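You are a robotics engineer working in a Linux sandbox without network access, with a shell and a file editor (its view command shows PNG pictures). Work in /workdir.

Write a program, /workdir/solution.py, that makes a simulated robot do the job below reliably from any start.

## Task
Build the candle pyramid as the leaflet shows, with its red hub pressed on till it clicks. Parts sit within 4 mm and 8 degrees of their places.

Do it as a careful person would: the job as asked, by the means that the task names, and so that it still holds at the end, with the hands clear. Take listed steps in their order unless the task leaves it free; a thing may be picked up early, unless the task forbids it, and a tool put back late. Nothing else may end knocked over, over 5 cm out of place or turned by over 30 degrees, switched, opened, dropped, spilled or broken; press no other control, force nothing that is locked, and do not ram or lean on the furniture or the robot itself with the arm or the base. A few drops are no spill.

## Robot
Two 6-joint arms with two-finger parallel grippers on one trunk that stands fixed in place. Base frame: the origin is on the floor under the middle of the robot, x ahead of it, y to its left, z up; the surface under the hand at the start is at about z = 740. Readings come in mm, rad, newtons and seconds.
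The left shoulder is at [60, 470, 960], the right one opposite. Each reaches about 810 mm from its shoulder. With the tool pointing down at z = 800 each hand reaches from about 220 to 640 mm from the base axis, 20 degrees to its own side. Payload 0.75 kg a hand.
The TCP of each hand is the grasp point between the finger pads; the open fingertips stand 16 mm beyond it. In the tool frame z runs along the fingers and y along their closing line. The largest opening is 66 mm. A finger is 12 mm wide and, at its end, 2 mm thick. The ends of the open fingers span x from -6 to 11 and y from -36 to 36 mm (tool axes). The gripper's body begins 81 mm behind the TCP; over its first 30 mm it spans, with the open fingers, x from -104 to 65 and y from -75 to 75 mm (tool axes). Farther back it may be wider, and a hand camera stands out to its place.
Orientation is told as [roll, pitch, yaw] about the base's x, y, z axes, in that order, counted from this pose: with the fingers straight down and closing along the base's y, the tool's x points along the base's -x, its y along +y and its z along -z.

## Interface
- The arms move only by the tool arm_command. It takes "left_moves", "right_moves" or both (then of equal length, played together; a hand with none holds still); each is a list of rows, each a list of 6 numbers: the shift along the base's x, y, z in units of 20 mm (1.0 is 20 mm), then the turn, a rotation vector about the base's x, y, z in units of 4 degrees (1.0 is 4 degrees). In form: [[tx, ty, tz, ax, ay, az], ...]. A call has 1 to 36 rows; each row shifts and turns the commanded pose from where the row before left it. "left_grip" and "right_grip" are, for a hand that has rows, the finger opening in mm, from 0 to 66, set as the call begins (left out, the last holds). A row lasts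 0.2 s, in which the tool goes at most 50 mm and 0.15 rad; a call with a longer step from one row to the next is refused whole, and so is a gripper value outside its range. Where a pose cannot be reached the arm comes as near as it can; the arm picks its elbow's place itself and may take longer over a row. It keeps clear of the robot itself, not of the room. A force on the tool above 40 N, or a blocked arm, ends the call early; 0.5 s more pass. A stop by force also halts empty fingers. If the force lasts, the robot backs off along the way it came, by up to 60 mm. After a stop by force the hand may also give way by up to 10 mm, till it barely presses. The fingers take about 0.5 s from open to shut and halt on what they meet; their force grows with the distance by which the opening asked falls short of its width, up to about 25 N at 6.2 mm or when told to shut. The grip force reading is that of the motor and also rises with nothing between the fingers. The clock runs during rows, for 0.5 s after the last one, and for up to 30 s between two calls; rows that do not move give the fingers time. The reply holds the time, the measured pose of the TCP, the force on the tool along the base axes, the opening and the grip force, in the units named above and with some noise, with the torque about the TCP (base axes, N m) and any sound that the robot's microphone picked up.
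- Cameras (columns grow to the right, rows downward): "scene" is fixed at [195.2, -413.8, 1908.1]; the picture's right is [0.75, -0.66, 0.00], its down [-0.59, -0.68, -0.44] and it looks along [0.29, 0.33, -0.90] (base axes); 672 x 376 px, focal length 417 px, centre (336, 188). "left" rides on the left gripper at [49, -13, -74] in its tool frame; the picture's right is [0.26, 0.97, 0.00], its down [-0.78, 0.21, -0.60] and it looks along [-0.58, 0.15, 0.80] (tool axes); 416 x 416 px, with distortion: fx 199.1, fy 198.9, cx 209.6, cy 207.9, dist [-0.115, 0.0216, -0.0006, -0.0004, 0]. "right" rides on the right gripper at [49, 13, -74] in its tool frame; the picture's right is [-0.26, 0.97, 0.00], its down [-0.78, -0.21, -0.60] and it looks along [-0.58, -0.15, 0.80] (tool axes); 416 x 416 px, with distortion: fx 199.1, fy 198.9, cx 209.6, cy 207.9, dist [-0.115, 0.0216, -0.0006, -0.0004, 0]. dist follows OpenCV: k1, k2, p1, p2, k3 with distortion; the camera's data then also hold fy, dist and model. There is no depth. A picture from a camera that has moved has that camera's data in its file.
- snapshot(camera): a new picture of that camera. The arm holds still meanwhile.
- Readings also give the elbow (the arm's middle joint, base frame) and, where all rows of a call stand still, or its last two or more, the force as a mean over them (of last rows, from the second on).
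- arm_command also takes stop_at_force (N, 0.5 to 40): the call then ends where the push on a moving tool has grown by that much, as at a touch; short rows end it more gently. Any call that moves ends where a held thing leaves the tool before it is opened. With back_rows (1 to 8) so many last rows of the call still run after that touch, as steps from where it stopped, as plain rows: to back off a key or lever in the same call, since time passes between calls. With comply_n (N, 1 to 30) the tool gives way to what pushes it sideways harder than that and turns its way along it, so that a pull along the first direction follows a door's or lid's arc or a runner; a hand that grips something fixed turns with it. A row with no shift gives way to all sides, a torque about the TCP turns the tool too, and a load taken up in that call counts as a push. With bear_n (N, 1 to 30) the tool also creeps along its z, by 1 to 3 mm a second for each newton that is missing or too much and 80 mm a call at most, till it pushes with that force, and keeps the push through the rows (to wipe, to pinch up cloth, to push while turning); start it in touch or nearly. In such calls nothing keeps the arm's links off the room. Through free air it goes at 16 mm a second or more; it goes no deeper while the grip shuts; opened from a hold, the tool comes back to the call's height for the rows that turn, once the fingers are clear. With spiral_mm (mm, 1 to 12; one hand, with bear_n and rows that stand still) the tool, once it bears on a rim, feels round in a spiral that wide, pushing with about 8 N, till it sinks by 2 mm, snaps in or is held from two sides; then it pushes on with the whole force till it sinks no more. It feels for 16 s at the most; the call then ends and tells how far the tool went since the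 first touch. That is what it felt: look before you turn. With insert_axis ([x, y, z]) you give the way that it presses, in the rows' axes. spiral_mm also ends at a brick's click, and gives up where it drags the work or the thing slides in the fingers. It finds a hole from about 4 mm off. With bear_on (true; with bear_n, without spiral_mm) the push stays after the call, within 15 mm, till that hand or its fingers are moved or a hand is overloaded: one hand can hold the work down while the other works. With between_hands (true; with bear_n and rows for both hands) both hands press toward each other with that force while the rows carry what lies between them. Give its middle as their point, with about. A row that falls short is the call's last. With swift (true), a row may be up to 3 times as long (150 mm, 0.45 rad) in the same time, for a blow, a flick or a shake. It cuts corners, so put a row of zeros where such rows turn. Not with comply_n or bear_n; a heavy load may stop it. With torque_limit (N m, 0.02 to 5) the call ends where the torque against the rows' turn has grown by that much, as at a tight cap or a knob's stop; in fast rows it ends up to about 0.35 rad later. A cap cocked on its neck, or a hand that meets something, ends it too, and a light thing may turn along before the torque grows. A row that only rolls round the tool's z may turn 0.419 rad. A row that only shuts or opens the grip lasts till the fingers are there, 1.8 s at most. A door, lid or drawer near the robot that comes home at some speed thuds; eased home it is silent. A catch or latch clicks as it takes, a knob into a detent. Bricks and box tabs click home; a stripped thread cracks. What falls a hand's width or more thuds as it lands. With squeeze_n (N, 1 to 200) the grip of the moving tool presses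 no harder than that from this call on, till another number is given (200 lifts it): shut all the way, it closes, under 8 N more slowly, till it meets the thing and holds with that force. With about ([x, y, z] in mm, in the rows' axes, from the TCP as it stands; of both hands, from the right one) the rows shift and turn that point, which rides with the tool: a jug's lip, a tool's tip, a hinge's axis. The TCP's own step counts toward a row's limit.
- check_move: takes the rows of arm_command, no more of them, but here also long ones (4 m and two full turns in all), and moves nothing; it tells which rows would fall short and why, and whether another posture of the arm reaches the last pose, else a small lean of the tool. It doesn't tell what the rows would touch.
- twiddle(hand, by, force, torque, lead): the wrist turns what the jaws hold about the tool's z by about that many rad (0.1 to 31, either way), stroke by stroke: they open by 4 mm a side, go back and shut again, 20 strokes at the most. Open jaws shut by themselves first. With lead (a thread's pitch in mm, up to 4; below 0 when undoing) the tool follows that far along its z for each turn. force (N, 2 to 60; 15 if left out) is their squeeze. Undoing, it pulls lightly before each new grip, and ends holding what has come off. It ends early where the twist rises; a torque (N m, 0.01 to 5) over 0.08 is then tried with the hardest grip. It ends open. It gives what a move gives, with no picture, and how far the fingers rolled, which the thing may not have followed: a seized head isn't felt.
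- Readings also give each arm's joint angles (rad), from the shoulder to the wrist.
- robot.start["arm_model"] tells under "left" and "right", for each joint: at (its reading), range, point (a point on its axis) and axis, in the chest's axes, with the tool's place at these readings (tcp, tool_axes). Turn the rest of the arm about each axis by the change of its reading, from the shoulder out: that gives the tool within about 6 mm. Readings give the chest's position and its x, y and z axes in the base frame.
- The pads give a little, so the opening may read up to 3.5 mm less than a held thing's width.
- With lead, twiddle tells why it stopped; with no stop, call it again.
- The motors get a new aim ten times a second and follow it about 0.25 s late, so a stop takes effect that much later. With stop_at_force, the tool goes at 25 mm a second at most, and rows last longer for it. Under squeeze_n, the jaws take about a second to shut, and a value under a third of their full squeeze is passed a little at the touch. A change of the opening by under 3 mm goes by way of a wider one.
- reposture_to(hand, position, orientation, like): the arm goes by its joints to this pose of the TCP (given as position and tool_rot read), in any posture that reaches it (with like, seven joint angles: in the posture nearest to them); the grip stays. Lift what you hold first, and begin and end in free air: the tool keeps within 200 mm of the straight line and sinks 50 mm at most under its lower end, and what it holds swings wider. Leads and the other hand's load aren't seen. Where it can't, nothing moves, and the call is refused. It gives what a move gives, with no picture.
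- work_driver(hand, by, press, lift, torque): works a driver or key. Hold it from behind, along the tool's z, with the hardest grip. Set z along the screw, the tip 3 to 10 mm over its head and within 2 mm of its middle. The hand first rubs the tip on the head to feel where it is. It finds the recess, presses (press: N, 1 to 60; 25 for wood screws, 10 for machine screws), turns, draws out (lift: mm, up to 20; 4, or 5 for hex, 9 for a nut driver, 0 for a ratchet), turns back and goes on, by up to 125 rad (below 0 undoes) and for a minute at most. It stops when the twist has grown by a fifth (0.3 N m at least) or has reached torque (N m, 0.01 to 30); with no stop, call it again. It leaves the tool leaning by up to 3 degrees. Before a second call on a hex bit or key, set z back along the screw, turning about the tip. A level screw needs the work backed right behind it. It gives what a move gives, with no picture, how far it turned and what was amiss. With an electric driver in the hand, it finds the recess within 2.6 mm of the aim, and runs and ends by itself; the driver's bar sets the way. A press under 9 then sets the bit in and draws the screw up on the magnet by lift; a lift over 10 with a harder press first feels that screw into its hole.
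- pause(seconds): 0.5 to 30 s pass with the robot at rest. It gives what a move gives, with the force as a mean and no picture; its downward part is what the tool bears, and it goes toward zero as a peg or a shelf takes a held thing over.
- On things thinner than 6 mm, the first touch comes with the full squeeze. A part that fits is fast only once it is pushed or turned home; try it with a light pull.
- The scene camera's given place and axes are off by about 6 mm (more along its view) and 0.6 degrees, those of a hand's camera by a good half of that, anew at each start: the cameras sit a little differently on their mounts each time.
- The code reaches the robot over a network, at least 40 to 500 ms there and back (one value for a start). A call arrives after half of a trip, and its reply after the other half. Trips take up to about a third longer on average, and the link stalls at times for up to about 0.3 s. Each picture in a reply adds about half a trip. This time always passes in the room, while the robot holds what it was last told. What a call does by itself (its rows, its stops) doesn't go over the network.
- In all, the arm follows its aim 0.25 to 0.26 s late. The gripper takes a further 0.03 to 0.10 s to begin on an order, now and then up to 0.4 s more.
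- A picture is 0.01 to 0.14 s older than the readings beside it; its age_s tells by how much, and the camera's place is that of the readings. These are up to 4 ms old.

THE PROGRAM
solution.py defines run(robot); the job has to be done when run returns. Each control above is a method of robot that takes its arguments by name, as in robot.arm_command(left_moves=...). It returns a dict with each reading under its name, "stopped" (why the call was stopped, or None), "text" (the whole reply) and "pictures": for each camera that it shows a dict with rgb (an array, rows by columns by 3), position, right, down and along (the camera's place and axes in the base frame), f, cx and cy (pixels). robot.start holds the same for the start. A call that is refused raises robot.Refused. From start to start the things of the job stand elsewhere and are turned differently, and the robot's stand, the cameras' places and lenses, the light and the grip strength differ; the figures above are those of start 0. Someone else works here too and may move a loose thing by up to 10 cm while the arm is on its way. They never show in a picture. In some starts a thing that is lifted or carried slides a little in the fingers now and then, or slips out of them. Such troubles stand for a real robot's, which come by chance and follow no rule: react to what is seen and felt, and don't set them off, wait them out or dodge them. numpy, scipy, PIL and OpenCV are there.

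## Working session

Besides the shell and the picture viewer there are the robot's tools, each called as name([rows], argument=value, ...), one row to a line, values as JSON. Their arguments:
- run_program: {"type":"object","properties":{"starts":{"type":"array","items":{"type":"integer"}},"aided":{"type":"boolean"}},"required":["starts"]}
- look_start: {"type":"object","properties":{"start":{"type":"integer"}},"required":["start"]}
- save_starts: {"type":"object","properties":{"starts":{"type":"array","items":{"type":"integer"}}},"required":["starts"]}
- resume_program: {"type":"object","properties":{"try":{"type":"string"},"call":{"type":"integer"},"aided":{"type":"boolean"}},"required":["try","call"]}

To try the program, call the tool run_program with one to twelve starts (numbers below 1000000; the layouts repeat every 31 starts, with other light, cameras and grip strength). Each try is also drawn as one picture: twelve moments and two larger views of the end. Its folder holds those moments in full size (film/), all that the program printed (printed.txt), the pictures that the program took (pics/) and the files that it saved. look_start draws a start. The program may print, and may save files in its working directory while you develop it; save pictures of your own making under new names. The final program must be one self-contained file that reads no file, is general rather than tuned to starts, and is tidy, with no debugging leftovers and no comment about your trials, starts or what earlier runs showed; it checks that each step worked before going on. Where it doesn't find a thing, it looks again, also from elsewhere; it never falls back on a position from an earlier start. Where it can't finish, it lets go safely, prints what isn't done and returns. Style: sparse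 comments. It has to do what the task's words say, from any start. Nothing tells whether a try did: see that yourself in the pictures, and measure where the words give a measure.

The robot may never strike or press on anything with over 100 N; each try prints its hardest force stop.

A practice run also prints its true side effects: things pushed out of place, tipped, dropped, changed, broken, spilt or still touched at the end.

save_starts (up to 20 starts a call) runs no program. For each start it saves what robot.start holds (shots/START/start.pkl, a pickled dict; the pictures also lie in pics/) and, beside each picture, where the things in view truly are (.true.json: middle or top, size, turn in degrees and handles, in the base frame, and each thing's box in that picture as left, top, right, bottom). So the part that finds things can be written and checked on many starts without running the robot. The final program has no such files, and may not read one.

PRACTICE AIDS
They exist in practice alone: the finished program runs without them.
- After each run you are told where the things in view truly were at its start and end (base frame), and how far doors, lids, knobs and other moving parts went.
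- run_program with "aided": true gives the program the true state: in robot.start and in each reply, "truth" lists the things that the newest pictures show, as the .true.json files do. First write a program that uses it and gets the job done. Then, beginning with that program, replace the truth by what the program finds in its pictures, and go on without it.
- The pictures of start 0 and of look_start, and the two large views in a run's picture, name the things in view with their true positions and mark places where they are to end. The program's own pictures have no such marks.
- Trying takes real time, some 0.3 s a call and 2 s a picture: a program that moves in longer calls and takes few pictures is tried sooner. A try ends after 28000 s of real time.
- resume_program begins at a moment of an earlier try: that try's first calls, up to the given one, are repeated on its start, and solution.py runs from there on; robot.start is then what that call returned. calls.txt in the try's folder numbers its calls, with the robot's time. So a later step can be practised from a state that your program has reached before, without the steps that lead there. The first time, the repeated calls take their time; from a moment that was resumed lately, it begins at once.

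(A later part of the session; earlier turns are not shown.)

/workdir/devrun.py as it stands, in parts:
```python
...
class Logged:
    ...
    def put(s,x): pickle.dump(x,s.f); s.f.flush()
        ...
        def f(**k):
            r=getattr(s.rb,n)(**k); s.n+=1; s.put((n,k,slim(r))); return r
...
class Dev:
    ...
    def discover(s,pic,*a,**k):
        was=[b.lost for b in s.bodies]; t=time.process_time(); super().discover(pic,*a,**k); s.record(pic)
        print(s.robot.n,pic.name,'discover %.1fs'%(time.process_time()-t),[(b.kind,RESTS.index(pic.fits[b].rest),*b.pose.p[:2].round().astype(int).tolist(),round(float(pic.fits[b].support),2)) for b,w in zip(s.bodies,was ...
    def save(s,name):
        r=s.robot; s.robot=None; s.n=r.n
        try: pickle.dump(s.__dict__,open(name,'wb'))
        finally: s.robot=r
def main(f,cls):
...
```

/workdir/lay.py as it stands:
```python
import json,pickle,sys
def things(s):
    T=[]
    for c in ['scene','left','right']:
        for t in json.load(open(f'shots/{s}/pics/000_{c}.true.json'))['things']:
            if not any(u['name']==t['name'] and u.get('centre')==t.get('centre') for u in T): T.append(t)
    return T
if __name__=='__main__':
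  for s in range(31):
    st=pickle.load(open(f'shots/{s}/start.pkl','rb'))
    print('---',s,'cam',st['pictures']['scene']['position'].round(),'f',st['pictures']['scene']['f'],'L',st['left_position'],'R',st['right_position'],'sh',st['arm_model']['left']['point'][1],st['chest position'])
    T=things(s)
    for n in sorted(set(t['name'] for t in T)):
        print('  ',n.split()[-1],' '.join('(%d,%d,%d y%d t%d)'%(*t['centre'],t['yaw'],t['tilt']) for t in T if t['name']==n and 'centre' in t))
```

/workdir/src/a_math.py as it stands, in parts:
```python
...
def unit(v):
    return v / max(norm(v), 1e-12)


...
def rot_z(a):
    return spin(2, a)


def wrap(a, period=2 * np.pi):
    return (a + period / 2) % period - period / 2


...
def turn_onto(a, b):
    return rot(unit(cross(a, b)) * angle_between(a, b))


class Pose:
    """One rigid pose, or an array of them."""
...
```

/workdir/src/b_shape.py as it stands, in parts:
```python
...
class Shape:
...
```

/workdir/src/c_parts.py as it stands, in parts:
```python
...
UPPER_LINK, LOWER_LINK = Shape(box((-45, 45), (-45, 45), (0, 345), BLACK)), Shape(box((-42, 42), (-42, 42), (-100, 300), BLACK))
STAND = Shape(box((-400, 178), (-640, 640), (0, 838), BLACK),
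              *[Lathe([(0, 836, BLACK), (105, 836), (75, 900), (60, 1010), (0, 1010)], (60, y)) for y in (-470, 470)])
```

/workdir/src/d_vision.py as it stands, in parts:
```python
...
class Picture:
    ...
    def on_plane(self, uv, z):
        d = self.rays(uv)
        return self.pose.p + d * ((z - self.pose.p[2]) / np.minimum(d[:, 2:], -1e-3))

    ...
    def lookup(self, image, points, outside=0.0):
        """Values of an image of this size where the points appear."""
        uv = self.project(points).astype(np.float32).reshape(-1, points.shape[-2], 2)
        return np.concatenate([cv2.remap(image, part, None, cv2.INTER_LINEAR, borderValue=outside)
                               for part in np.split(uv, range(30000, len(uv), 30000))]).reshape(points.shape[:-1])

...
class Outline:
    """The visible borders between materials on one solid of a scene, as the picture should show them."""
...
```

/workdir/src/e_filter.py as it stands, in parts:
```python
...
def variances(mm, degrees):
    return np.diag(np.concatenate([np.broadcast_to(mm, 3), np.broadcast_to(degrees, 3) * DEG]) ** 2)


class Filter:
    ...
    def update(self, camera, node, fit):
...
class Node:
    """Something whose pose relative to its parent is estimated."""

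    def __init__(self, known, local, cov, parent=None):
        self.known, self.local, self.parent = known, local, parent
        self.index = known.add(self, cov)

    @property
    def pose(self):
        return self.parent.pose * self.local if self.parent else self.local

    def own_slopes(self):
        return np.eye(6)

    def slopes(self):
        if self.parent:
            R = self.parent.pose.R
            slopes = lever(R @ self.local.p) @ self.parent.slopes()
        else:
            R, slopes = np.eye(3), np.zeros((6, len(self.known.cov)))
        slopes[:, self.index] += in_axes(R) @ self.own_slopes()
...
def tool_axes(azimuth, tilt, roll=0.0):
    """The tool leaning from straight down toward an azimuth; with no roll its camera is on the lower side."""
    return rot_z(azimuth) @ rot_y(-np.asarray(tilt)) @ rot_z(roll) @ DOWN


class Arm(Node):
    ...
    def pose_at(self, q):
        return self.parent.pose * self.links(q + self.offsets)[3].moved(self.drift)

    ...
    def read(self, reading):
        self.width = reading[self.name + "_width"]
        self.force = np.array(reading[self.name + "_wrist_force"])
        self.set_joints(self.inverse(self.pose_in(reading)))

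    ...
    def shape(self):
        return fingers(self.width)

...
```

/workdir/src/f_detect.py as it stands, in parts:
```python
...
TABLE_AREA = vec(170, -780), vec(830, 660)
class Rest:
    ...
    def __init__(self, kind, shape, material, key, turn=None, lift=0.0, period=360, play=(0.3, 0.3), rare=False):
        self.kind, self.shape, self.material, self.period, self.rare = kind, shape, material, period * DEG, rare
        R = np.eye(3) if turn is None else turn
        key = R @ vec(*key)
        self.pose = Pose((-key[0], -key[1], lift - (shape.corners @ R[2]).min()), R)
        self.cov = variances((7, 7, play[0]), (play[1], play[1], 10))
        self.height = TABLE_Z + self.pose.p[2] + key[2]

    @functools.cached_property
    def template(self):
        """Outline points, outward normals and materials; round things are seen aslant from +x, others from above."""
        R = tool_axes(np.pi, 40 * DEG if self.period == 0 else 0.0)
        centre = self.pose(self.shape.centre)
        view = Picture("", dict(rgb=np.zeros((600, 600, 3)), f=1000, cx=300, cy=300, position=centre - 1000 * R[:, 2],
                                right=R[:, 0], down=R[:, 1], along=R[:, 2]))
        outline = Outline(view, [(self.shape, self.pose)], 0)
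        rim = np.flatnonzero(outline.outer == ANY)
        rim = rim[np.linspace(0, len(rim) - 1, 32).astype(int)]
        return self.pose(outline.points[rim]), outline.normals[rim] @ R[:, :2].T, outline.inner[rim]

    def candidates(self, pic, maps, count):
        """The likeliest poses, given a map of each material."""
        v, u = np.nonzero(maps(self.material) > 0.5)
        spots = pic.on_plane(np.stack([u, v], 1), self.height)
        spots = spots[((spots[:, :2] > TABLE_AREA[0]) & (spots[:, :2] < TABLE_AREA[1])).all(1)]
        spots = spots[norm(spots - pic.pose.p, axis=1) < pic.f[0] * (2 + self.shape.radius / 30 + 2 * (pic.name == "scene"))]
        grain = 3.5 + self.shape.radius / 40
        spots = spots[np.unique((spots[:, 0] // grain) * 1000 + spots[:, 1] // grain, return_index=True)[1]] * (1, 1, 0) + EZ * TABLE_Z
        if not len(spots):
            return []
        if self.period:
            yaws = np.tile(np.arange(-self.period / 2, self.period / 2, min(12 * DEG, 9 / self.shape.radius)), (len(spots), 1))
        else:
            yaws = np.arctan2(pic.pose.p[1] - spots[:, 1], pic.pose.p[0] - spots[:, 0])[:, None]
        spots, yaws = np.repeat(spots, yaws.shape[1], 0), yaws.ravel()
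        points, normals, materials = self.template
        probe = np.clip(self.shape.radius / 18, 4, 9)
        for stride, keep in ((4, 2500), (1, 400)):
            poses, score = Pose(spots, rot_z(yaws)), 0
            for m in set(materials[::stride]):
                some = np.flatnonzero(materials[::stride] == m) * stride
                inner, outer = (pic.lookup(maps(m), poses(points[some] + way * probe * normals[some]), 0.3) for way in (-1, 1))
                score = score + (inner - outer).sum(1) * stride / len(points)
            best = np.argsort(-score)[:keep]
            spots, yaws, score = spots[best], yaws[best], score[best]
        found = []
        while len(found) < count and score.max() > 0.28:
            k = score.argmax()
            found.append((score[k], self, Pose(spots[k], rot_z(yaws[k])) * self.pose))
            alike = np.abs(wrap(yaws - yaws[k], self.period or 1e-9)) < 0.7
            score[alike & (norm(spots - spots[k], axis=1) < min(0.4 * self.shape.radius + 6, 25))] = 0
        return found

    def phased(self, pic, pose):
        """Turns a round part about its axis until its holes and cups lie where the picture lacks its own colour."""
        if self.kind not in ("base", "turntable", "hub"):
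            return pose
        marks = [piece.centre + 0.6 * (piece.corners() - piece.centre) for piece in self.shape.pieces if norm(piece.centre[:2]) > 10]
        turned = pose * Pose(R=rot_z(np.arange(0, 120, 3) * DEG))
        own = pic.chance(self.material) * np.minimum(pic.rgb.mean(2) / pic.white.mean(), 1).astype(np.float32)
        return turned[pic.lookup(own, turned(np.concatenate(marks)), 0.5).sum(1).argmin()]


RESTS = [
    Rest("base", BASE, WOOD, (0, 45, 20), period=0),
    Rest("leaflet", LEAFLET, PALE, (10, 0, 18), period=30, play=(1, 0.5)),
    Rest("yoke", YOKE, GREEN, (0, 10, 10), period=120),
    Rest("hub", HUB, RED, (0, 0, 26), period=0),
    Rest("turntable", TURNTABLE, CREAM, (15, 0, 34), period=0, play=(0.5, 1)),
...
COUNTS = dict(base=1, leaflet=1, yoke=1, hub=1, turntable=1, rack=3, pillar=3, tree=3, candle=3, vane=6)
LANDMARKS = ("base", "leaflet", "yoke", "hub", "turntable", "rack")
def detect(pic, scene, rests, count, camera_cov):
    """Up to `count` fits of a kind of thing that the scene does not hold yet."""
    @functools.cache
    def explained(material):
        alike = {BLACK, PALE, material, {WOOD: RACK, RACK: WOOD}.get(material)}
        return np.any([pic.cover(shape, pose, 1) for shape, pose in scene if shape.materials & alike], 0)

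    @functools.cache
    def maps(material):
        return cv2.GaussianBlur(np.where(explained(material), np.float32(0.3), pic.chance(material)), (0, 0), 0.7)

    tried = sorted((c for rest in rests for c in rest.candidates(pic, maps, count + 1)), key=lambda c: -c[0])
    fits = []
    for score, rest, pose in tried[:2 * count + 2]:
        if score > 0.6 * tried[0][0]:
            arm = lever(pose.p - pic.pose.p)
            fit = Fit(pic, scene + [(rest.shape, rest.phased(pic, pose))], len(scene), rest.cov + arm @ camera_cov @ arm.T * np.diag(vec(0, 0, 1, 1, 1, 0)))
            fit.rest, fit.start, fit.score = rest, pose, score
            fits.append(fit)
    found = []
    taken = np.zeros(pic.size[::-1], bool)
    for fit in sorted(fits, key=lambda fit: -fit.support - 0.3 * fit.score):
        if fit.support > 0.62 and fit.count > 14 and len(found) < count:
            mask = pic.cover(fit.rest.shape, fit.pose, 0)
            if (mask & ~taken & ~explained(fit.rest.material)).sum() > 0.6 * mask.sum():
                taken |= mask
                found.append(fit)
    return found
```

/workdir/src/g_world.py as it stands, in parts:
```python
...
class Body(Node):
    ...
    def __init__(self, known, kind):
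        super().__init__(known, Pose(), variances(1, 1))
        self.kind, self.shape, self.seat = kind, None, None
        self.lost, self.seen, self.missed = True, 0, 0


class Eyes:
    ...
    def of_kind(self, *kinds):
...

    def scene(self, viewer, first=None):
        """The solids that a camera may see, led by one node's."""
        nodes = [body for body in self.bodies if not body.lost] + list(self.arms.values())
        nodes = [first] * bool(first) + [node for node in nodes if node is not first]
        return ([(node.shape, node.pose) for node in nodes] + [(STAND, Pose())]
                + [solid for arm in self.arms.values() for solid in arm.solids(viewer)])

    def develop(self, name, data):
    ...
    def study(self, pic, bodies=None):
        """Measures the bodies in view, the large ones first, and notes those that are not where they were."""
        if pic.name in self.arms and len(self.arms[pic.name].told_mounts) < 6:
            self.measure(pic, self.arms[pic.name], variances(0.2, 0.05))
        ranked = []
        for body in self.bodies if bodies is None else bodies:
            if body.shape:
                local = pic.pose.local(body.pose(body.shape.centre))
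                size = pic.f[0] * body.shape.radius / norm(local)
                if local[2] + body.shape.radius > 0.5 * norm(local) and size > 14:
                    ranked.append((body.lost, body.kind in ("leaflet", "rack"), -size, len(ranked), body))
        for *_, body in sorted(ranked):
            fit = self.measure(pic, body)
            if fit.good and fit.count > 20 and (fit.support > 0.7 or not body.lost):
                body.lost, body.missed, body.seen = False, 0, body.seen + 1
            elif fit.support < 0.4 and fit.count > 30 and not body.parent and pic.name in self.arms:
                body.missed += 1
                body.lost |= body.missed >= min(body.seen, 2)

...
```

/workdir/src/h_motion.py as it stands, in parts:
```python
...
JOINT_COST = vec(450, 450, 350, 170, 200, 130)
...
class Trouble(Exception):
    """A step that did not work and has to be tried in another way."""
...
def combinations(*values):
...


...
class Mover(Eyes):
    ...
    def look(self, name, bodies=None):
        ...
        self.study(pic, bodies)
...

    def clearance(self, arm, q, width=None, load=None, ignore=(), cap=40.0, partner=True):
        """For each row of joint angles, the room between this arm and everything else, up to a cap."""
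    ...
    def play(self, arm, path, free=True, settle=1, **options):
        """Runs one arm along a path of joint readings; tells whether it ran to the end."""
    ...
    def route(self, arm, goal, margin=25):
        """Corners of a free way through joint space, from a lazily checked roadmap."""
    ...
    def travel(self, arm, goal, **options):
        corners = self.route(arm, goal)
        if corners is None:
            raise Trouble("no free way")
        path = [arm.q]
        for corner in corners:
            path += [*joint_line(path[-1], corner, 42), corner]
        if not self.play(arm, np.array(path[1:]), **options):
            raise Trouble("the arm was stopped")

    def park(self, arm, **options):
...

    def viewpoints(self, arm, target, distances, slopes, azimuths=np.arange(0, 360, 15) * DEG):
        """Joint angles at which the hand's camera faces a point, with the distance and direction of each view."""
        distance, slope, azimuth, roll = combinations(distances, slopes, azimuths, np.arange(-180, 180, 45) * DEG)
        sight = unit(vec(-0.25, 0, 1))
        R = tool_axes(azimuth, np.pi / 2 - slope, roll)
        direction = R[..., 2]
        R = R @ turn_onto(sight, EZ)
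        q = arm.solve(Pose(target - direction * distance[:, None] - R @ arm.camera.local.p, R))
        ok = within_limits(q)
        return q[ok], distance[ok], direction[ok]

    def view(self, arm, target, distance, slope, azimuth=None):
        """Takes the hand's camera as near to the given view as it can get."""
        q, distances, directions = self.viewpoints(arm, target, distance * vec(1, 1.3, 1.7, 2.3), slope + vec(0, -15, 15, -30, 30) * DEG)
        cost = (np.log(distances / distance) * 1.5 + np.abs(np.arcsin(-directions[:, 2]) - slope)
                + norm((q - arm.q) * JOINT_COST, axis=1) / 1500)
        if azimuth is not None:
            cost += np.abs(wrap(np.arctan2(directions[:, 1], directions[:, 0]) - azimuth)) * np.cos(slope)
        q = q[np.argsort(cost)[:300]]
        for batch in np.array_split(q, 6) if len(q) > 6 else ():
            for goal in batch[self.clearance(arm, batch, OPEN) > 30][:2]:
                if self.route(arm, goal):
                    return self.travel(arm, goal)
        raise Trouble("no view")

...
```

```bash
cd /workdir; python - <<'E'
s=open('src/f_detect.py').read()
a=s.index("    @functools.cached_property\n    def template"); b=s.index("    def phased")
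s=s[:a]+'''    @functools.cache
    def template(self, slant):
        """Outline points, outward normals and materials, as seen from +x at this angle from above."""
        R = tool_axes(np.pi, slant)
        centre = self.pose(self.shape.centre)
        view = Picture("", dict(rgb=np.zeros((600, 600, 3)), f=1000, cx=300, cy=300, position=centre - 1000 * R[:, 2],
                                right=R[:, 0], down=R[:, 1], along=R[:, 2]))
        outline = Outline(view, [(self.shape, self.pose)], 0)
        rim = np.flatnonzero(outline.outer == ANY)
        rim = rim[np.linspace(0, len(rim) - 1, 32).astype(int)]
        return self.pose(outline.points[rim]), outline.normals[rim] @ R[:, :2].T, outline.inner[rim]

    def match(self, pic, maps, spots, yaws, slant):
        """The best of these placings as rows (x, y, yaw, score)."""
        points, normals, materials = self.template(slant)
        probe = np.clip(self.shape.radius / 18, 4, 9)
        for stride, keep in ((4, 2500), (1, 400)):
            poses, score = Pose(spots, rot_z(yaws)), 0
            for m in set(materials[::stride]):
                some = np.flatnonzero(materials[::stride] == m) * stride
                inner, outer = (pic.lookup(maps(m), poses(points[some] + way * probe * normals[some]), 0.3) for way in (-1, 1))
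                score = score + (inner - outer).sum(1) * stride / len(points)
            best = np.argsort(-score)[:keep]
            spots, yaws, score = spots[best], yaws[best], score[best]
        return np.column_stack([spots[:, :2], yaws, score])

    def candidates(self, pic, maps, count):
        """The likeliest poses, given a map of each material."""
        v, u = np.nonzero(maps(self.material) > 0.5)
        spots = pic.on_plane(np.stack([u, v], 1), self.height)
        spots = spots[((spots[:, :2] > TABLE_AREA[0]) & (spots[:, :2] < TABLE_AREA[1])).all(1)]
        spots = spots[norm(spots - pic.pose.p, axis=1) < pic.f[0] * (2 + self.shape.radius / 80 + 2 * (pic.name == "scene"))]
        grain = 3.5 + self.shape.radius / 40
        spots = spots[np.unique((spots[:, 0] // grain) * 1000 + spots[:, 1] // grain, return_index=True)[1]] * (1, 1, 0) + EZ * TABLE_Z
        if not len(spots):
            return []
        if self.period:
            yaws = np.arange(-self.period / 2, self.period / 2, min(12 * DEG, 9 / self.shape.radius))
            rows = self.match(pic, maps, np.repeat(spots, len(yaws), 0), np.tile(yaws, len(spots)), 0.0)
        else:
            x, y, z = (pic.pose.p - spots).T
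            slants = np.minimum(np.arctan2(np.hypot(x, y), z - self.shape.centre[2]) // 0.3, 3) * 0.3 + 0.15
            rows = np.vstack([self.match(pic, maps, spots[slants == s], np.arctan2(y, x)[slants == s], s) for s in set(slants)])
        found = []
        while len(found) < count and rows[:, 3].max() > 0.28:
            x, y, yaw, score = rows[rows[:, 3].argmax()]
            found.append((score, self, Pose((x, y, TABLE_Z), rot_z(yaw)) * self.pose))
            alike = np.abs(wrap(rows[:, 2] - yaw, self.period or 1e-9)) < 0.7
            rows[alike & (norm(rows[:, :2] - (x, y), axis=1) < min(0.4 * self.shape.radius + 6, 25)), 3] = 0
        return found

'''+s[b:]
s=s.replace('''        self.height = TABLE_Z + self.pose.p[2] + key[2]
''','''        self.height = TABLE_Z + self.pose.p[2] + key[2]
        self.top = TABLE_Z + self.pose(shape.corners)[:, 2].max()
''')
s=s.replace("if fit.support > 0.62 and fit.count > 14 and len(found) < count:","if fit.evidence > 0.02 and len(found) < count:")
open('src/f_detect.py','w').write(s)
s=open('src/d_vision.py').read()
s+='''
    @property
    def evidence(self):
        """How much the picture speaks for (above 0) or against the solid being here."""
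        return (self.support - 0.62) * np.clip((self.count - 10) / 30, 0, 1)
'''
open('src/d_vision.py','w').write(s)
s=open('src/g_world.py').read()
s=s.replace('''        self.lost, self.seen, self.missed = True, 0, 0
''','''        self.trust = -1.0

    @property
    def lost(self):
        return self.trust < 0

    @property
    def sure(self):
        return self.trust > 0.4
''')
s=s.replace('''    def scene(self, viewer, first=None):''','''    def scene(self, viewer, first=None, without=()):''').replace("if not body.lost] + list(self.arms.values())","if not body.lost and body not in without] + list(self.arms.values())")
a=s.index("            if fit.good and fit.count > 20"); 
s=s[:a]+'''            if not body.parent and (pic.name in self.arms or not 0.25 < fit.support < 0.62):
                body.trust = np.clip(body.trust + fit.evidence, -0.1, 0.8)

    def discover(self, pic, kinds=COUNTS):
        """Looks all over a picture for bodies that are lost, or that fit better than those not yet sure."""
        camera = self.cameras[pic.name]
        for kind in kinds:
            unsure = [body for body in self.of_kind(kind) if not body.sure]
            if not unsure:
                continue
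            poor = [body for body in unsure if body in pic.fits and pic.fits[body].count > 20 and pic.fits[body].support < 0.75]
            rests = [rest for rest in RESTS if rest.kind == kind and (self.thorough or not rest.rare)]
            slopes, seen_from = camera.slopes(), pic.pose
            for fit in detect(pic, self.scene(pic.name, without=poor), rests, len(unsure), slopes @ self.known.cov @ slopes.T):
                pose = camera.pose * seen_from.inv() * fit.pose
                gaps = {body: norm(body.pose(body.shape.centre) - pose(fit.rest.shape.centre)) if body.shape else 150 for body in unsure}
                body = min(unsure, key=lambda body: body.trust + gaps[body] / 1e4 - 2 * (gaps[body] < 25))
                if fit.evidence > body.trust or body in poor and fit.support > pic.fits[body].support + 0.1:
                    unsure.remove(body)
                    level_pose = Pose((*pose.p[:2], fit.start.p[2]), turn_onto(pose.R @ fit.start.R[2], EZ) @ pose.R)
                    body.put(None, level_pose, fit.rest.cov + variances((60, 60, 0), (0, 0, 20)))
                    body.shape, body.trust = fit.rest.shape, fit.evidence
                    fit.pose, fit.good = pose, True
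                    self.known.update(camera, body, fit)
                    pic.pose, pic.fits[body] = camera.pose, fit
'''
s=s.replace("self.trust = -1.0","self.trust = -0.1")
open('src/g_world.py','w').write(s)
s=open('src/h_motion.py').read()
a=s.index("    def view(self, arm")
s=s[:a]+'''    def travel_to_best(self, arm, q, cost, room=30):
        """Goes to the cheapest of these postures that is free and can be got to."""
        q = q[np.argsort(cost + norm((q - arm.q) * JOINT_COST, axis=1) / 1500)[:400]]
        for first in range(0, len(q), 50):
            batch = q[first:first + 50]
            for goal in batch[self.clearance(arm, batch) > room][:2]:
                corners = self.route(arm, goal)
                if corners:
                    return self.follow(arm, corners)
        raise Trouble("no place for the camera")

    def view(self, arm, target, distance, slope, azimuth=None):
        """Takes the hand's camera as near to the given view as it can get."""
        q, distances, directions = self.viewpoints(arm, target, distance * vec(1, 1.3, 1.7, 2.3), slope + vec(0, -15, 15, -30, 30) * DEG)
        cost = np.log(distances / distance) * 1.5 + np.abs(np.arcsin(-directions[:, 2]) - slope)
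        if azimuth is not None:
            cost += np.abs(wrap(np.arctan2(directions[:, 1], directions[:, 0]) - azimuth)) * np.cos(slope)
        self.travel_to_best(arm, q, cost)

    def in_sight(self, arm, q, points):
        """How well the hand's camera sees each point from each posture, from 0 to 1."""
        cameras = arm.pose_at(q) * arm.camera.local
        local = cameras.inv()(points)
        rays = points - cameras.p[:, None]
        x, y, z = np.moveaxis(arm.pose_at(q).inv()(points) - arm.camera.local.p, -1, 0)
        below_fingers = x > -0.5 * z
        over_stand = rays[..., 2] * (STAND_EDGE[0] - cameras.p[:, :1]) > rays[..., 0] * (STAND_EDGE[1] - cameras.p[:, 2:])
        framed = np.abs(local[..., :2]).max(-1) < local[..., 2]
        return (below_fingers & framed & (over_stand | (cameras.p[:, :1] > STAND_EDGE[0]))) * np.clip(2.6 - norm(rays, axis=2) / 220, 0, 1)

    def search(self, bodies, views):
        """Takes pictures from one place after another until these bodies are surely known; tells whether they are."""
        grid = np.column_stack(combinations(np.arange(200, 740, 40.0), np.arange(-700, 600, 40.0), [TABLE_Z + 20]))
        need = np.ones(len(grid))
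        kinds = [kind for kind in COUNTS if any(body.kind == kind for body in bodies)]
        for count in range(views):
            unsure = [body for body in bodies if not body.sure]
            if not unsure:
                break
            self.floor = max([TABLE_Z] + [rest.top for rest in RESTS for body in unsure if body.lost and rest.kind == body.kind != "leaflet"])
            weight = need * (0.02 + any(body.lost for body in unsure))
            for body in unsure:
                if body.shape:
                    spread = 100 if body.lost else 30
                    weight += need ** 0.3 * 3 * np.exp(-0.5 * (norm(grid - body.pose(body.shape.centre), axis=1) / spread) ** 2)
            options = []
            for arm in self.arms.values():
                if not arm.held:
                    targets = grid[self.random.choice(len(grid), 12, p=weight ** 2 / (weight ** 2).sum())]
                    q = np.vstack([self.viewpoints(arm, target, vec(300, 400), vec(50, 70) * DEG)[0] for target in targets])
                    q = self.random.permutation(q)[:500]
                    q = q[(arm.pose_at(q).p[:, 2] > self.floor + 50) & (arm.pose_at(q).p[:, 1] * arm.sign < 0)]
                    if len(q):
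                        options.append((arm, q, -2 * np.log(self.in_sight(arm, q, grid) @ weight + 1e-3)))
            try:
                arm, q, cost = min(options, key=lambda option: option[2].min())
                self.travel_to_best(arm, q, cost)
                need *= 1 - 0.75 * self.in_sight(arm, arm.q[None], grid)[0]
                self.discover(self.look(arm.name), kinds)
            except (Trouble, ValueError):
                self.floor = TABLE_Z
                for arm in self.arms.values():
                    self.park(arm)
        self.floor = TABLE_Z
        return all(body.sure for body in bodies)

    def survey(self):
        """Finds all things: the large ones from the scene camera, then the rest from the hands' cameras."""
        self.floor = max(rest.top for rest in RESTS if rest.kind != "leaflet")
        for name, arm in self.arms.items():
            self.study(self.develop(name, self.robot.start["pictures"][name]))
            self.play(arm, [arm.q - vec(0, 0.12, 0, 0, 0, 0)])
            self.park(arm)
        self.discover(self.look("scene"), LANDMARKS)
        base = self.bodies[0]
        for arm in self.arms.values():
            self.view(arm, vec(450, -50, TABLE_Z) if base.lost else base.pose.p, 350, 60 * DEG)
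            self.discover(self.look(arm.name))
            self.park(arm)
        self.search(self.bodies, 20)
'''
s=s.replace('''            raise Trouble("no free way")
        path = [arm.q]''','''            raise Trouble("no free way")
        self.follow(arm, corners, **options)

    def follow(self, arm, corners, **options):
        path = [arm.q]''')
s=s.replace("sight = unit(vec(-0.25, 0, 1))","sight = unit(vec(-0.2, 0, 1))")
open('src/h_motion.py','w').write(s)
s=open('src/c_parts.py').read()
s=s.replace("STAND = Shape(box((-400, 178), (-640, 640), (0, 838), BLACK),","STAND_EDGE = 178, 838\nSTAND = Shape(box((-400, STAND_EDGE[0]), (-640, 640), (0, STAND_EDGE[1]), BLACK),")
open('src/c_parts.py','w').write(s)
s=open('devrun.py').read()
s=s.replace("was=[b.lost for b in s.bodies]; t=","was=[pic.fits.get(b) for b in s.bodies]; t=").replace("if w and not b.lost],'lost',[b.kind for b in s.bodies if b.lost and b.shape])","if pic.fits.get(b) is not w],'unsure',' '.join(b.kind[:2]+'%.1f'%b.trust*bool(b.shape) for b in s.bodies if not b.sure))")
open('devrun.py','w').write(s)
E
cat > solution.py <<'E'
import sys; sys.path.insert(0,'/workdir')
from devrun import *
def job(M):
    M.survey(); print('unsure',[b.kind for b in M.bodies if not b.sure]); M.save('state.pkl')
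run=main(job,Mover)
E
python sim0.py | cut -c1-200 | tail -5
```

```text
49 right discover 0.1s [] unsure ba le-0.1 yo-0.1 hu-0.1 tu-0.1 ra-0.1 ra-0.1 ra-0.1 pi pi pi tr tr tr ca ca ca va va va va va va
51 right discover 0.1s [] unsure ba le-0.1 yo-0.1 hu-0.1 tu-0.1 ra-0.1 ra-0.1 ra-0.1 pi pi pi tr tr tr ca ca ca va va va va va va
unsure ['base', 'leaflet', 'yoke', 'hub', 'turntable', 'rack', 'rack', 'rack', 'pillar', 'pillar', 'pillar', 'tree', 'tree', 'tree', 'candle', 'candle', 'candle', 'vane', 'vane', 'vane', 'vane', 'vane
cpu 12.52197679 calls 51
 104.80000000000082 13.350682497024536
```

```bash
cd /workdir; python - <<'E'
from lay import things
for s in range(31):
    T=things(s); g=lambda k:[t for t in T if t['name'].endswith(k)]
    print(s,'base',g('base')[0]['centre'][:2],'tt',g('turntable')[0]['centre'][:2],g('turntable')[0]['tilt'],'vane tilts',[t['tilt'] for t in g('vane')],'tree',[(t['tilt'],int(t['foot_top_z'][0])) for t in g('tree') if t['tilt'] or t['foot_top_z'][0]>740] ,'cx',g('candle')[0]['centre'][0])
E
```

```text
0 base [484.0, 4.0] tt [579.0, -512.0] 25 vane tilts [36, 2, 36, 2] tree [] cx 323.0
1 base [501.0, -103.0] tt [526.0, -612.0] 25 vane tilts [36, 36, 2, 2] tree [] cx 345.0
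2 base [409.0, -51.0] tt [607.0, -449.0] 25 vane tilts [36, 36, 2, 2] tree [] cx 239.0
3 base [403.0, 3.0] tt [544.0, -250.0] 0 vane tilts [2, 36, 2, 36] tree [(103, 727), (103, 727)] cx 197.0
4 base [468.0, -200.0] tt [485.0, -661.0] 0 vane tilts [36, 36, 36, 36] tree [] cx 299.0
5 base [409.0, -133.0] tt [702.0, -449.0] 0 vane tilts [36, 36, 2, 36] tree [] cx 235.0
6 base [466.0, 39.0] tt [637.0, -161.0] 0 vane tilts [36, 2, 2, 2] tree [] cx 241.0
7 base [405.0, -153.0] tt [640.0, -427.0] 0 vane tilts [36, 2, 36, 2] tree [] cx 228.0
8 base [418.0, -150.0] tt [582.0, -564.0] 25 vane tilts [36, 36, 2, 2] tree [] cx 253.0
9 base [316.0, -6.0] tt [421.0, -478.0] 25 vane tilts [36, 36, 2, 36] tree [] cx 220.0
10 base [498.0, 12.0] tt [490.0, -423.0] 25 vane tilts [2, 36, 2, 36] tree [] cx 338.0
11 base [489.0, -61.0] tt [676.0, -440.0] 25 vane tilts [36, 36, 2, 36] tree [] cx 271.0
12 base [528.0, -118.0] tt [642.0, -442.0] 0 vane tilts [36, 36, 2, 2] tree [] cx 315.0
13 base [502.0, -86.0] tt [654.0, -464.0] 25 vane tilts [2, 36, 36, 36] tree [] cx 308.0
14 base [417.0, -94.0] tt [308.0, -504.0] 0 vane tilts [36, 2, 36, 2] tree [] cx 219.0
15 base [469.0, -99.0] tt [731.0, -457.0] 25 vane tilts [36, 36, 2, 2] tree [] cx 328.0
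16 base [412.0, -68.0] tt [608.0, -413.0] 0 vane tilts [36, 36, 36, 37] tree [(0, 745)] cx 224.0
17 base [571.0, -88.0] tt [433.0, -465.0] 0 vane tilts [36, 36, 36, 36] tree [] cx 289.0
18 base [394.0, -1.0] tt [532.0, -223.0] 0 vane tilts [36, 2, 2, 36] tree [] cx 202.0
19 base [342.0, -96.0] tt [579.0, -471.0] 0 vane tilts [2, 2, 2, 36] tree [] cx 232.0
20 base [585.0, -22.0] tt [543.0, -498.0] 0 vane tilts [36, 36, 2, 2] tree [] cx 287.0
21 base [316.0, -43.0] tt [604.0, -499.0] 25 vane tilts [2, 2, 36, 2] tree [] cx 222.0
22 base [480.0, -29.0] tt [551.0, -525.0] 0 vane tilts [36, 2, 2, 36] tree [] cx 289.0
23 base [376.0, 3.0] tt [590.0, -82.0] 0 vane tilts [30, 36, 2, 36] tree [] cx 269.0
24 base [423.0, 8.0] tt [243.0, -417.0] 0 vane tilts [36, 2, 2, 36] tree [] cx 208.0
25 base [390.0, -141.0] tt [428.0, -696.0] 25 vane tilts [36, 2, 2, 2] tree [] cx 197.0
26 base [428.0, 14.0] tt [639.0, -467.0] 25 vane tilts [36, 36, 36, 2] tree [] cx 244.0
27 base [425.0, -86.0] tt [671.0, -472.0] 0 vane tilts [36, 19, 2, 2] tree [] cx 260.0
28 base [484.0, -52.0] tt [450.0, -426.0] 25 vane tilts [36, 36, 36, 2] tree [] cx 283.0
29 base [479.0, -108.0] tt [629.0, -308.0] 0 vane tilts [36, 2, 36, 36] tree [] cx 306.0
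30 base [340.0, 42.0] tt [529.0, -175.0] 0 vane tilts [36, 36, 2, 36] tree [(0, 745)] cx 211.0
```

run_program(starts=[96,97,109,110,113,116,118,120], aided=true)

```text
start 96: the program ran to its end; ended at 140 s after 51 calls; force stops 0; side effects: none; picture: runs/013_start96/film.png
truly, at the start (base frame, mm): pyramid base middle [403.0, 3.0, 760.0], turned 97.0 degrees; turntable middle [544.0, -250.0, 844.0], turned -53.0 degrees; little fir tree middle [238.0, 12.0, 751.0], turned -83.0 degrees; pyramid candle middle [197.0, 360.0, 782.0], turned -90.0 degrees; little fir tree middle [562.0, 247.0, 772.0], turned 144.0 degrees; pyramid candle middle [197.0, 315.0, 782.0], turned -90.0 degrees; little fir tree middle [243.0, 493.0, 751.0], turned 132.0 degrees; pyramid candle middle [197.0, 270.0, 782.0], turned -90.0 degrees; turned pillar middle [434.0, -175.0, 841.0], turned -91.0 degrees; turned pillar middle [433.0, -220.0, 841.0], turned -91.0 degrees; turned pillar middle [432.0, -265.0, 841.0], turned -91.0 degrees; three-armed yoke middle [276.0, -264.0, 745.0], turned -78.0 degrees; pyramid vane middle [409.0, 424.0, 765.0], turned 0.0 degrees; pyramid vane middle [420.0, 534.0, 747.0], turned -165.0 degrees; pyramid vane middle [409.0, 324.0, 765.0], turned 0.0 degrees; pyramid vane middle [275.0, 252.0, 747.0], turned -85.0 degrees
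truly, at the end (base frame, mm): pyramid base middle [403.0, 3.0, 760.0], turned 97.0 degrees; turntable middle [544.0, -250.0, 844.0], turned -53.0 degrees; little fir tree middle [238.0, 12.0, 751.0], turned -83.0 degrees; pyramid candle middle [197.0, 360.0, 782.0], turned -90.0 degrees; little fir tree middle [562.0, 247.0, 772.0], turned 144.0 degrees; pyramid candle middle [197.0, 315.0, 782.0], turned -90.0 degrees; little fir tree middle [243.0, 493.0, 751.0], turned 132.0 degrees; pyramid candle middle [197.0, 270.0, 782.0], turned -90.0 degrees; turned pillar middle [434.0, -175.0, 841.0], turned -91.0 degrees; turned pillar middle [433.0, -220.0, 841.0], turned -91.0 degrees; turned pillar middle [432.0, -265.0, 841.0], turned -91.0 degrees; three-armed yoke middle [276.0, -264.0, 745.0], turned -78.0 degrees; pyramid vane middle [409.0, 424.0, 765.0], turned 0.0 degrees; pyramid vane middle [420.0, 534.0, 747.0], turned -165.0 degrees; pyramid vane middle [409.0, 324.0, 765.0], turned 0.0 degrees; pyramid vane middle [275.0, 252.0, 747.0], turned -85.0 degrees

start 97: the program ran to its end; ended at 146 s after 52 calls; force stops 0; side effects: none; picture: runs/013_start97/film.png
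truly, at the start (base frame, mm): pyramid base middle [468.0, -200.0, 760.0], turned -90.0 degrees; turntable middle [485.0, -661.0, 844.0], turned -109.0 degrees; little fir tree middle [310.0, 286.0, 772.0], turned 73.0 degrees; pyramid candle middle [299.0, 132.0, 782.0], turned -95.0 degrees; little fir tree middle [278.0, -268.0, 772.0], turned -30.0 degrees; pyramid candle middle [295.0, 87.0, 782.0], turned -95.0 degrees; little fir tree middle [400.0, -53.0, 772.0], turned 25.0 degrees; pyramid candle middle [291.0, 42.0, 782.0], turned -95.0 degrees; turned pillar middle [546.0, -362.0, 841.0], turned -85.0 degrees; turned pillar middle [550.0, -407.0, 841.0], turned -85.0 degrees; turned pillar middle [553.0, -452.0, 841.0], turned -85.0 degrees; three-armed yoke middle [376.0, -446.0, 745.0], turned 119.0 degrees; pyramid vane middle [411.0, 320.0, 747.0], turned 21.0 degrees; pyramid vane middle [686.0, 187.0, 747.0], turned 59.0 degrees; pyramid vane middle [600.0, 83.0, 747.0], turned -5.0 degrees; pyramid vane middle [385.0, 66.0, 747.0], turned 61.0 degrees
truly, at the end (base frame, mm): pyramid base middle [468.0, -200.0, 760.0], turned -90.0 degrees; turntable middle [485.0, -661.0, 844.0], turned -109.0 degrees; little fir tree middle [310.0, 286.0, 772.0], turned 73.0 degrees; pyramid candle middle [299.0, 132.0, 782.0], turned -95.0 degrees; little fir tree middle [278.0, -268.0, 772.0], turned -30.0 degrees; pyramid candle middle [295.0, 87.0, 782.0], turned -95.0 degrees; little fir tree middle [400.0, -53.0, 772.0], turned 25.0 degrees; pyramid candle middle [291.0, 42.0, 782.0], turned -95.0 degrees; turned pillar middle [546.0, -362.0, 841.0], turned -85.0 degrees; turned pillar middle [550.0, -407.0, 841.0], turned -85.0 degrees; turned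 pillar middle [553.0, -452.0, 841.0], turned -85.0 degrees; three-armed yoke middle [376.0, -446.0, 745.0], turned 119.0 degrees; pyramid vane middle [411.0, 320.0, 747.0], turned 21.0 degrees; pyramid vane middle [686.0, 187.0, 747.0], turned 59.0 degrees; pyramid vane middle [600.0, 83.0, 747.0], turned -5.0 degrees; pyramid vane middle [385.0, 66.0, 747.0], turned 61.0 degrees

start 109: the program ran to its end; ended at 139 s after 51 calls; force stops 0; side effects: none; picture: runs/013_start109/film.png
truly, at the start (base frame, mm): pyramid base middle [412.0, -68.0, 760.0], turned -83.0 degrees; turntable middle [608.0, -413.0, 844.0], turned 159.0 degrees; little fir tree middle [254.0, 208.0, 777.0], turned -78.0 degrees; pyramid candle middle [224.0, 350.0, 782.0], turned -78.0 degrees; little fir tree middle [257.0, 25.0, 772.0], turned -121.0 degrees; pyramid candle middle [233.0, 306.0, 782.0], turned -78.0 degrees; little fir tree middle [578.0, 23.0, 772.0], turned -107.0 degrees; pyramid candle middle [243.0, 262.0, 782.0], turned -78.0 degrees; turned pillar middle [476.0, -234.0, 841.0], turned -90.0 degrees; turned pillar middle [476.0, -279.0, 841.0], turned -90.0 degrees; turned pillar middle [476.0, -324.0, 841.0], turned -90.0 degrees; three-armed yoke middle [308.0, -290.0, 745.0], turned -168.0 degrees; pyramid vane middle [292.0, 469.0, 747.0], turned 123.0 degrees; pyramid vane middle [444.0, 439.0, 747.0], turned 102.0 degrees; pyramid vane middle [524.0, 293.0, 747.0], turned -110.0 degrees; pyramid vane middle [359.0, 199.0, 747.0], turned 73.0 degrees
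truly, at the end (base frame, mm): pyramid base middle [412.0, -68.0, 760.0], turned -83.0 degrees; turntable middle [608.0, -413.0, 844.0], turned 159.0 degrees; little fir tree middle [254.0, 208.0, 777.0], turned -78.0 degrees; pyramid candle middle [224.0, 350.0, 782.0], turned -78.0 degrees; little fir tree middle [257.0, 25.0, 772.0], turned -121.0 degrees; pyramid candle middle [233.0, 306.0, 782.0], turned -78.0 degrees; little fir tree middle [578.0, 23.0, 772.0], turned -107.0 degrees; pyramid candle middle [243.0, 262.0, 782.0], turned -78.0 degrees; turned pillar middle [476.0, -234.0, 841.0], turned -90.0 degrees; turned pillar middle [476.0, -279.0, 841.0], turned -90.0 degrees; turned pillar middle [476.0, -324.0, 841.0], turned -90.0 degrees; three-armed yoke middle [308.0, -290.0, 745.0], turned -168.0 degrees; pyramid vane middle [292.0, 469.0, 747.0], turned 123.0 degrees; pyramid vane middle [444.0, 439.0, 747.0], turned 102.0 degrees; pyramid vane middle [524.0, 293.0, 747.0], turned -110.0 degrees; pyramid vane middle [359.0, 199.0, 747.0], turned 73.0 degrees

start 110: the program ran to its end; ended at 134 s after 51 calls; force stops 0; side effects: none; picture: runs/013_start110/film.png
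truly, at the start (base frame, mm): pyramid base middle [571.0, -88.0, 760.0], turned 1.0 degrees; turntable middle [433.0, -465.0, 844.0], turned 5.0 degrees; little fir tree middle [333.0, 359.0, 772.0], turned 88.0 degrees; pyramid candle middle [289.0, 350.0, 782.0], turned -90.0 degrees; little fir tree middle [268.0, 6.0, 772.0], turned -176.0 degrees; pyramid candle middle [289.0, 305.0, 782.0], turned -90.0 degrees; little fir tree middle [389.0, 282.0, 772.0], turned 90.0 degrees; pyramid candle middle [289.0, 260.0, 782.0], turned -90.0 degrees; turned pillar middle [568.0, -298.0, 841.0], turned -98.0 degrees; turned pillar middle [562.0, -342.0, 841.0], turned -98.0 degrees; turned pillar middle [556.0, -387.0, 841.0], turned -98.0 degrees; three-armed yoke middle [317.0, -310.0, 745.0], turned -89.0 degrees; pyramid vane middle [441.0, 435.0, 747.0], turned -130.0 degrees; pyramid vane middle [638.0, 101.0, 747.0], turned 72.0 degrees; pyramid vane middle [373.0, 25.0, 747.0], turned 79.0 degrees; pyramid vane middle [561.0, 169.0, 747.0], turned 67.0 degrees
truly, at the end (base frame, mm): pyramid base middle [571.0, -88.0, 760.0], turned 1.0 degrees; turntable middle [433.0, -465.0, 844.0], turned 5.0 degrees; little fir tree middle [333.0, 359.0, 772.0], turned 88.0 degrees; pyramid candle middle [289.0, 350.0, 782.0], turned -90.0 degrees; little fir tree middle [268.0, 6.0, 772.0], turned -176.0 degrees; pyramid candle middle [289.0, 305.0, 782.0], turned -90.0 degrees; little fir tree middle [389.0, 282.0, 772.0], turned 90.0 degrees; pyramid candle middle [289.0, 260.0, 782.0], turned -90.0 degrees; turned pillar middle [568.0, -298.0, 841.0], turned -98.0 degrees; turned pillar middle [562.0, -342.0, 841.0], turned -98.0 degrees; turned pillar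 middle [556.0, -387.0, 841.0], turned -98.0 degrees; three-armed yoke middle [317.0, -310.0, 745.0], turned -89.0 degrees; pyramid vane middle [441.0, 435.0, 747.0], turned -130.0 degrees; pyramid vane middle [638.0, 101.0, 747.0], turned 72.0 degrees; pyramid vane middle [373.0, 25.0, 747.0], turned 79.0 degrees; pyramid vane middle [561.0, 169.0, 747.0], turned 67.0 degrees

start 113: the program ran to its end; ended at 127 s after 43 calls; force stops 0; side effects: none; picture: runs/013_start113/film.png
truly, at the start (base frame, mm): pyramid base middle [585.0, -22.0, 760.0], turned 93.0 degrees; turntable middle [543.0, -498.0, 844.0], turned 56.0 degrees; little fir tree middle [394.0, 72.0, 772.0], turned 64.0 degrees; pyramid candle middle [287.0, 453.0, 782.0], turned -83.0 degrees; little fir tree middle [386.0, 126.0, 772.0], turned 64.0 degrees; pyramid candle middle [292.0, 408.0, 782.0], turned -83.0 degrees; little fir tree middle [320.0, 78.0, 772.0], turned 55.0 degrees; pyramid candle middle [298.0, 363.0, 782.0], turned -83.0 degrees; turned pillar middle [528.0, -211.0, 841.0], turned -87.0 degrees; turned pillar middle [530.0, -256.0, 841.0], turned -87.0 degrees; turned pillar middle [532.0, -301.0, 841.0], turned -87.0 degrees; three-armed yoke middle [368.0, -173.0, 745.0], turned -87.0 degrees; pyramid vane middle [650.0, 418.0, 747.0], turned 3.0 degrees; pyramid vane middle [410.0, 552.0, 747.0], turned -75.0 degrees; pyramid vane middle [493.0, 291.0, 765.0], turned 1.0 degrees; pyramid vane middle [493.0, 241.0, 765.0], turned 0.0 degrees
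truly, at the end (base frame, mm): pyramid base middle [585.0, -22.0, 760.0], turned 93.0 degrees; turntable middle [543.0, -498.0, 844.0], turned 56.0 degrees; little fir tree middle [394.0, 72.0, 772.0], turned 64.0 degrees; pyramid candle middle [287.0, 453.0, 782.0], turned -83.0 degrees; little fir tree middle [386.0, 126.0, 772.0], turned 64.0 degrees; pyramid candle middle [292.0, 408.0, 782.0], turned -83.0 degrees; little fir tree middle [320.0, 78.0, 772.0], turned 55.0 degrees; pyramid candle middle [298.0, 363.0, 782.0], turned -83.0 degrees; turned pillar middle [528.0, -211.0, 841.0], turned -87.0 degrees; turned pillar middle [530.0, -256.0, 841.0], turned -87.0 degrees; turned pillar middle [532.0, -301.0, 841.0], turned -87.0 degrees; three-armed yoke middle [368.0, -173.0, 745.0], turned -87.0 degrees; pyramid vane middle [650.0, 418.0, 747.0], turned 3.0 degrees; pyramid vane middle [410.0, 552.0, 747.0], turned -75.0 degrees; pyramid vane middle [493.0, 291.0, 765.0], turned 1.0 degrees; pyramid vane middle [493.0, 241.0, 765.0], turned 0.0 degrees

start 116: the program ran to its end; ended at 157 s after 53 calls; force stops 0; side effects: none; picture: runs/013_start116/film.png
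truly, at the start (base frame, mm): pyramid base middle [376.0, 3.0, 760.0], turned -91.0 degrees; turntable middle [590.0, -82.0, 844.0], turned 117.0 degrees; little fir tree middle [387.0, 404.0, 772.0], turned -76.0 degrees; pyramid candle middle [269.0, 417.0, 782.0], turned -84.0 degrees; little fir tree middle [383.0, 148.0, 772.0], turned -141.0 degrees; pyramid candle middle [274.0, 373.0, 782.0], turned -84.0 degrees; little fir tree middle [518.0, 23.0, 772.0], turned -45.0 degrees; pyramid candle middle [279.0, 328.0, 782.0], turned -84.0 degrees; turned pillar middle [569.0, -217.0, 841.0], turned -99.0 degrees; turned pillar middle [562.0, -261.0, 841.0], turned -99.0 degrees; turned pillar middle [554.0, -306.0, 841.0], turned -99.0 degrees; three-armed yoke middle [340.0, -215.0, 745.0], turned -95.0 degrees; pyramid vane middle [489.0, 448.0, 759.0], turned -150.0 degrees; pyramid vane middle [406.0, 267.0, 747.0], turned -94.0 degrees; pyramid vane middle [516.0, 297.0, 765.0], turned 1.0 degrees; pyramid vane middle [622.0, 176.0, 747.0], turned -23.0 degrees
truly, at the end (base frame, mm): pyramid base middle [376.0, 3.0, 760.0], turned -91.0 degrees; turntable middle [590.0, -82.0, 844.0], turned 117.0 degrees; little fir tree middle [387.0, 404.0, 772.0], turned -76.0 degrees; pyramid candle middle [269.0, 417.0, 782.0], turned -84.0 degrees; little fir tree middle [383.0, 148.0, 772.0], turned -141.0 degrees; pyramid candle middle [274.0, 373.0, 782.0], turned -84.0 degrees; little fir tree middle [518.0, 23.0, 772.0], turned -45.0 degrees; pyramid candle middle [279.0, 328.0, 782.0], turned -84.0 degrees; turned pillar middle [569.0, -217.0, 841.0], turned -99.0 degrees; turned pillar middle [562.0, -261.0, 841.0], turned -99.0 degrees; turned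 pillar middle [554.0, -306.0, 841.0], turned -99.0 degrees; three-armed yoke middle [340.0, -215.0, 745.0], turned -95.0 degrees; pyramid vane middle [489.0, 448.0, 759.0], turned -150.0 degrees; pyramid vane middle [406.0, 267.0, 747.0], turned -94.0 degrees; pyramid vane middle [516.0, 297.0, 765.0], turned 1.0 degrees; pyramid vane middle [622.0, 176.0, 747.0], turned -23.0 degrees

start 118: the program ran to its end; ended at 150 s after 52 calls; force stops 0; side effects: none; picture: runs/013_start118/film.png
truly, at the start (base frame, mm): pyramid base middle [390.0, -141.0, 760.0], turned -82.0 degrees; turntable middle [428.0, -696.0, 835.0], turned 84.0 degrees; little fir tree middle [355.0, 375.0, 772.0], turned -66.0 degrees; pyramid candle middle [196.0, 269.0, 782.0], turned -90.0 degrees; little fir tree middle [270.0, 166.0, 772.0], turned -51.0 degrees; pyramid candle middle [196.0, 224.0, 782.0], turned -90.0 degrees; little fir tree middle [256.0, 22.0, 772.0], turned 136.0 degrees; pyramid candle middle [196.0, 179.0, 782.0], turned -90.0 degrees; turned pillar middle [432.0, -373.0, 841.0], turned -84.0 degrees; turned pillar middle [437.0, -417.0, 841.0], turned -84.0 degrees; turned pillar middle [442.0, -462.0, 841.0], turned -84.0 degrees; three-armed yoke middle [310.0, -352.0, 745.0], turned -89.0 degrees; pyramid vane middle [598.0, 257.0, 747.0], turned -122.0 degrees; pyramid vane middle [408.0, 215.0, 765.0], turned 0.0 degrees; pyramid vane middle [408.0, 165.0, 765.0], turned 0.0 degrees; pyramid vane middle [408.0, 115.0, 765.0], turned 0.0 degrees
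truly, at the end (base frame, mm): pyramid base middle [390.0, -141.0, 760.0], turned -82.0 degrees; turntable middle [428.0, -696.0, 835.0], turned 84.0 degrees; little fir tree middle [355.0, 375.0, 772.0], turned -66.0 degrees; pyramid candle middle [196.0, 269.0, 782.0], turned -90.0 degrees; little fir tree middle [270.0, 166.0, 772.0], turned -51.0 degrees; pyramid candle middle [196.0, 224.0, 782.0], turned -90.0 degrees; little fir tree middle [256.0, 22.0, 772.0], turned 136.0 degrees; pyramid candle middle [196.0, 179.0, 782.0], turned -90.0 degrees; turned pillar middle [432.0, -373.0, 841.0], turned -84.0 degrees; turned pillar middle [437.0, -417.0, 841.0], turned -84.0 degrees; turned pillar middle [442.0, -462.0, 841.0], turned -84.0 degrees; three-armed yoke middle [310.0, -352.0, 745.0], turned -89.0 degrees; pyramid vane middle [598.0, 257.0, 747.0], turned -122.0 degrees; pyramid vane middle [408.0, 215.0, 765.0], turned 0.0 degrees; pyramid vane middle [408.0, 165.0, 765.0], turned 0.0 degrees; pyramid vane middle [408.0, 115.0, 765.0], turned 0.0 degrees

start 120: the program ran to its end; ended at 135 s after 52 calls; force stops 0; side effects: none; picture: runs/013_start120/film.png
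truly, at the start (base frame, mm): pyramid base middle [425.0, -86.0, 760.0], turned -88.0 degrees; turntable middle [671.0, -471.0, 844.0], turned -52.0 degrees; little fir tree middle [337.0, 267.0, 772.0], turned 122.0 degrees; pyramid candle middle [260.0, 384.0, 782.0], turned -94.0 degrees; little fir tree middle [622.0, 307.0, 772.0], turned -160.0 degrees; pyramid candle middle [256.0, 339.0, 782.0], turned -94.0 degrees; little fir tree middle [260.0, -219.0, 772.0], turned -163.0 degrees; pyramid candle middle [253.0, 294.0, 782.0], turned -94.0 degrees; turned pillar middle [518.0, -241.0, 841.0], turned -83.0 degrees; turned pillar middle [523.0, -286.0, 841.0], turned -83.0 degrees; turned pillar middle [529.0, -330.0, 841.0], turned -83.0 degrees; three-armed yoke middle [343.0, -392.0, 745.0], turned -93.0 degrees; pyramid vane middle [573.0, 143.0, 747.0], turned -93.0 degrees; pyramid vane middle [444.0, 409.0, 756.0], turned 140.0 degrees; pyramid vane middle [456.0, 281.0, 765.0], turned 0.0 degrees; pyramid vane middle [456.0, 231.0, 765.0], turned 0.0 degrees
truly, at the end (base frame, mm): pyramid base middle [425.0, -86.0, 760.0], turned -88.0 degrees; turntable middle [671.0, -471.0, 844.0], turned -52.0 degrees; little fir tree middle [337.0, 267.0, 772.0], turned 122.0 degrees; pyramid candle middle [260.0, 384.0, 782.0], turned -94.0 degrees; little fir tree middle [622.0, 307.0, 772.0], turned -160.0 degrees; pyramid candle middle [256.0, 339.0, 782.0], turned -94.0 degrees; little fir tree middle [260.0, -219.0, 772.0], turned -163.0 degrees; pyramid candle middle [253.0, 294.0, 782.0], turned -94.0 degrees; turned pillar middle [518.0, -241.0, 841.0], turned -83.0 degrees; turned pillar middle [523.0, -286.0, 841.0], turned -83.0 degrees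; turned pillar middle [529.0, -330.0, 841.0], turned -83.0 degrees; three-armed yoke middle [343.0, -392.0, 745.0], turned -93.0 degrees; pyramid vane middle [573.0, 143.0, 747.0], turned -93.0 degrees; pyramid vane middle [444.0, 409.0, 756.0], turned 140.0 degrees; pyramid vane middle [456.0, 281.0, 765.0], turned 0.0 degrees; pyramid vane middle [456.0, 231.0, 765.0], turned 0.0 degrees
```

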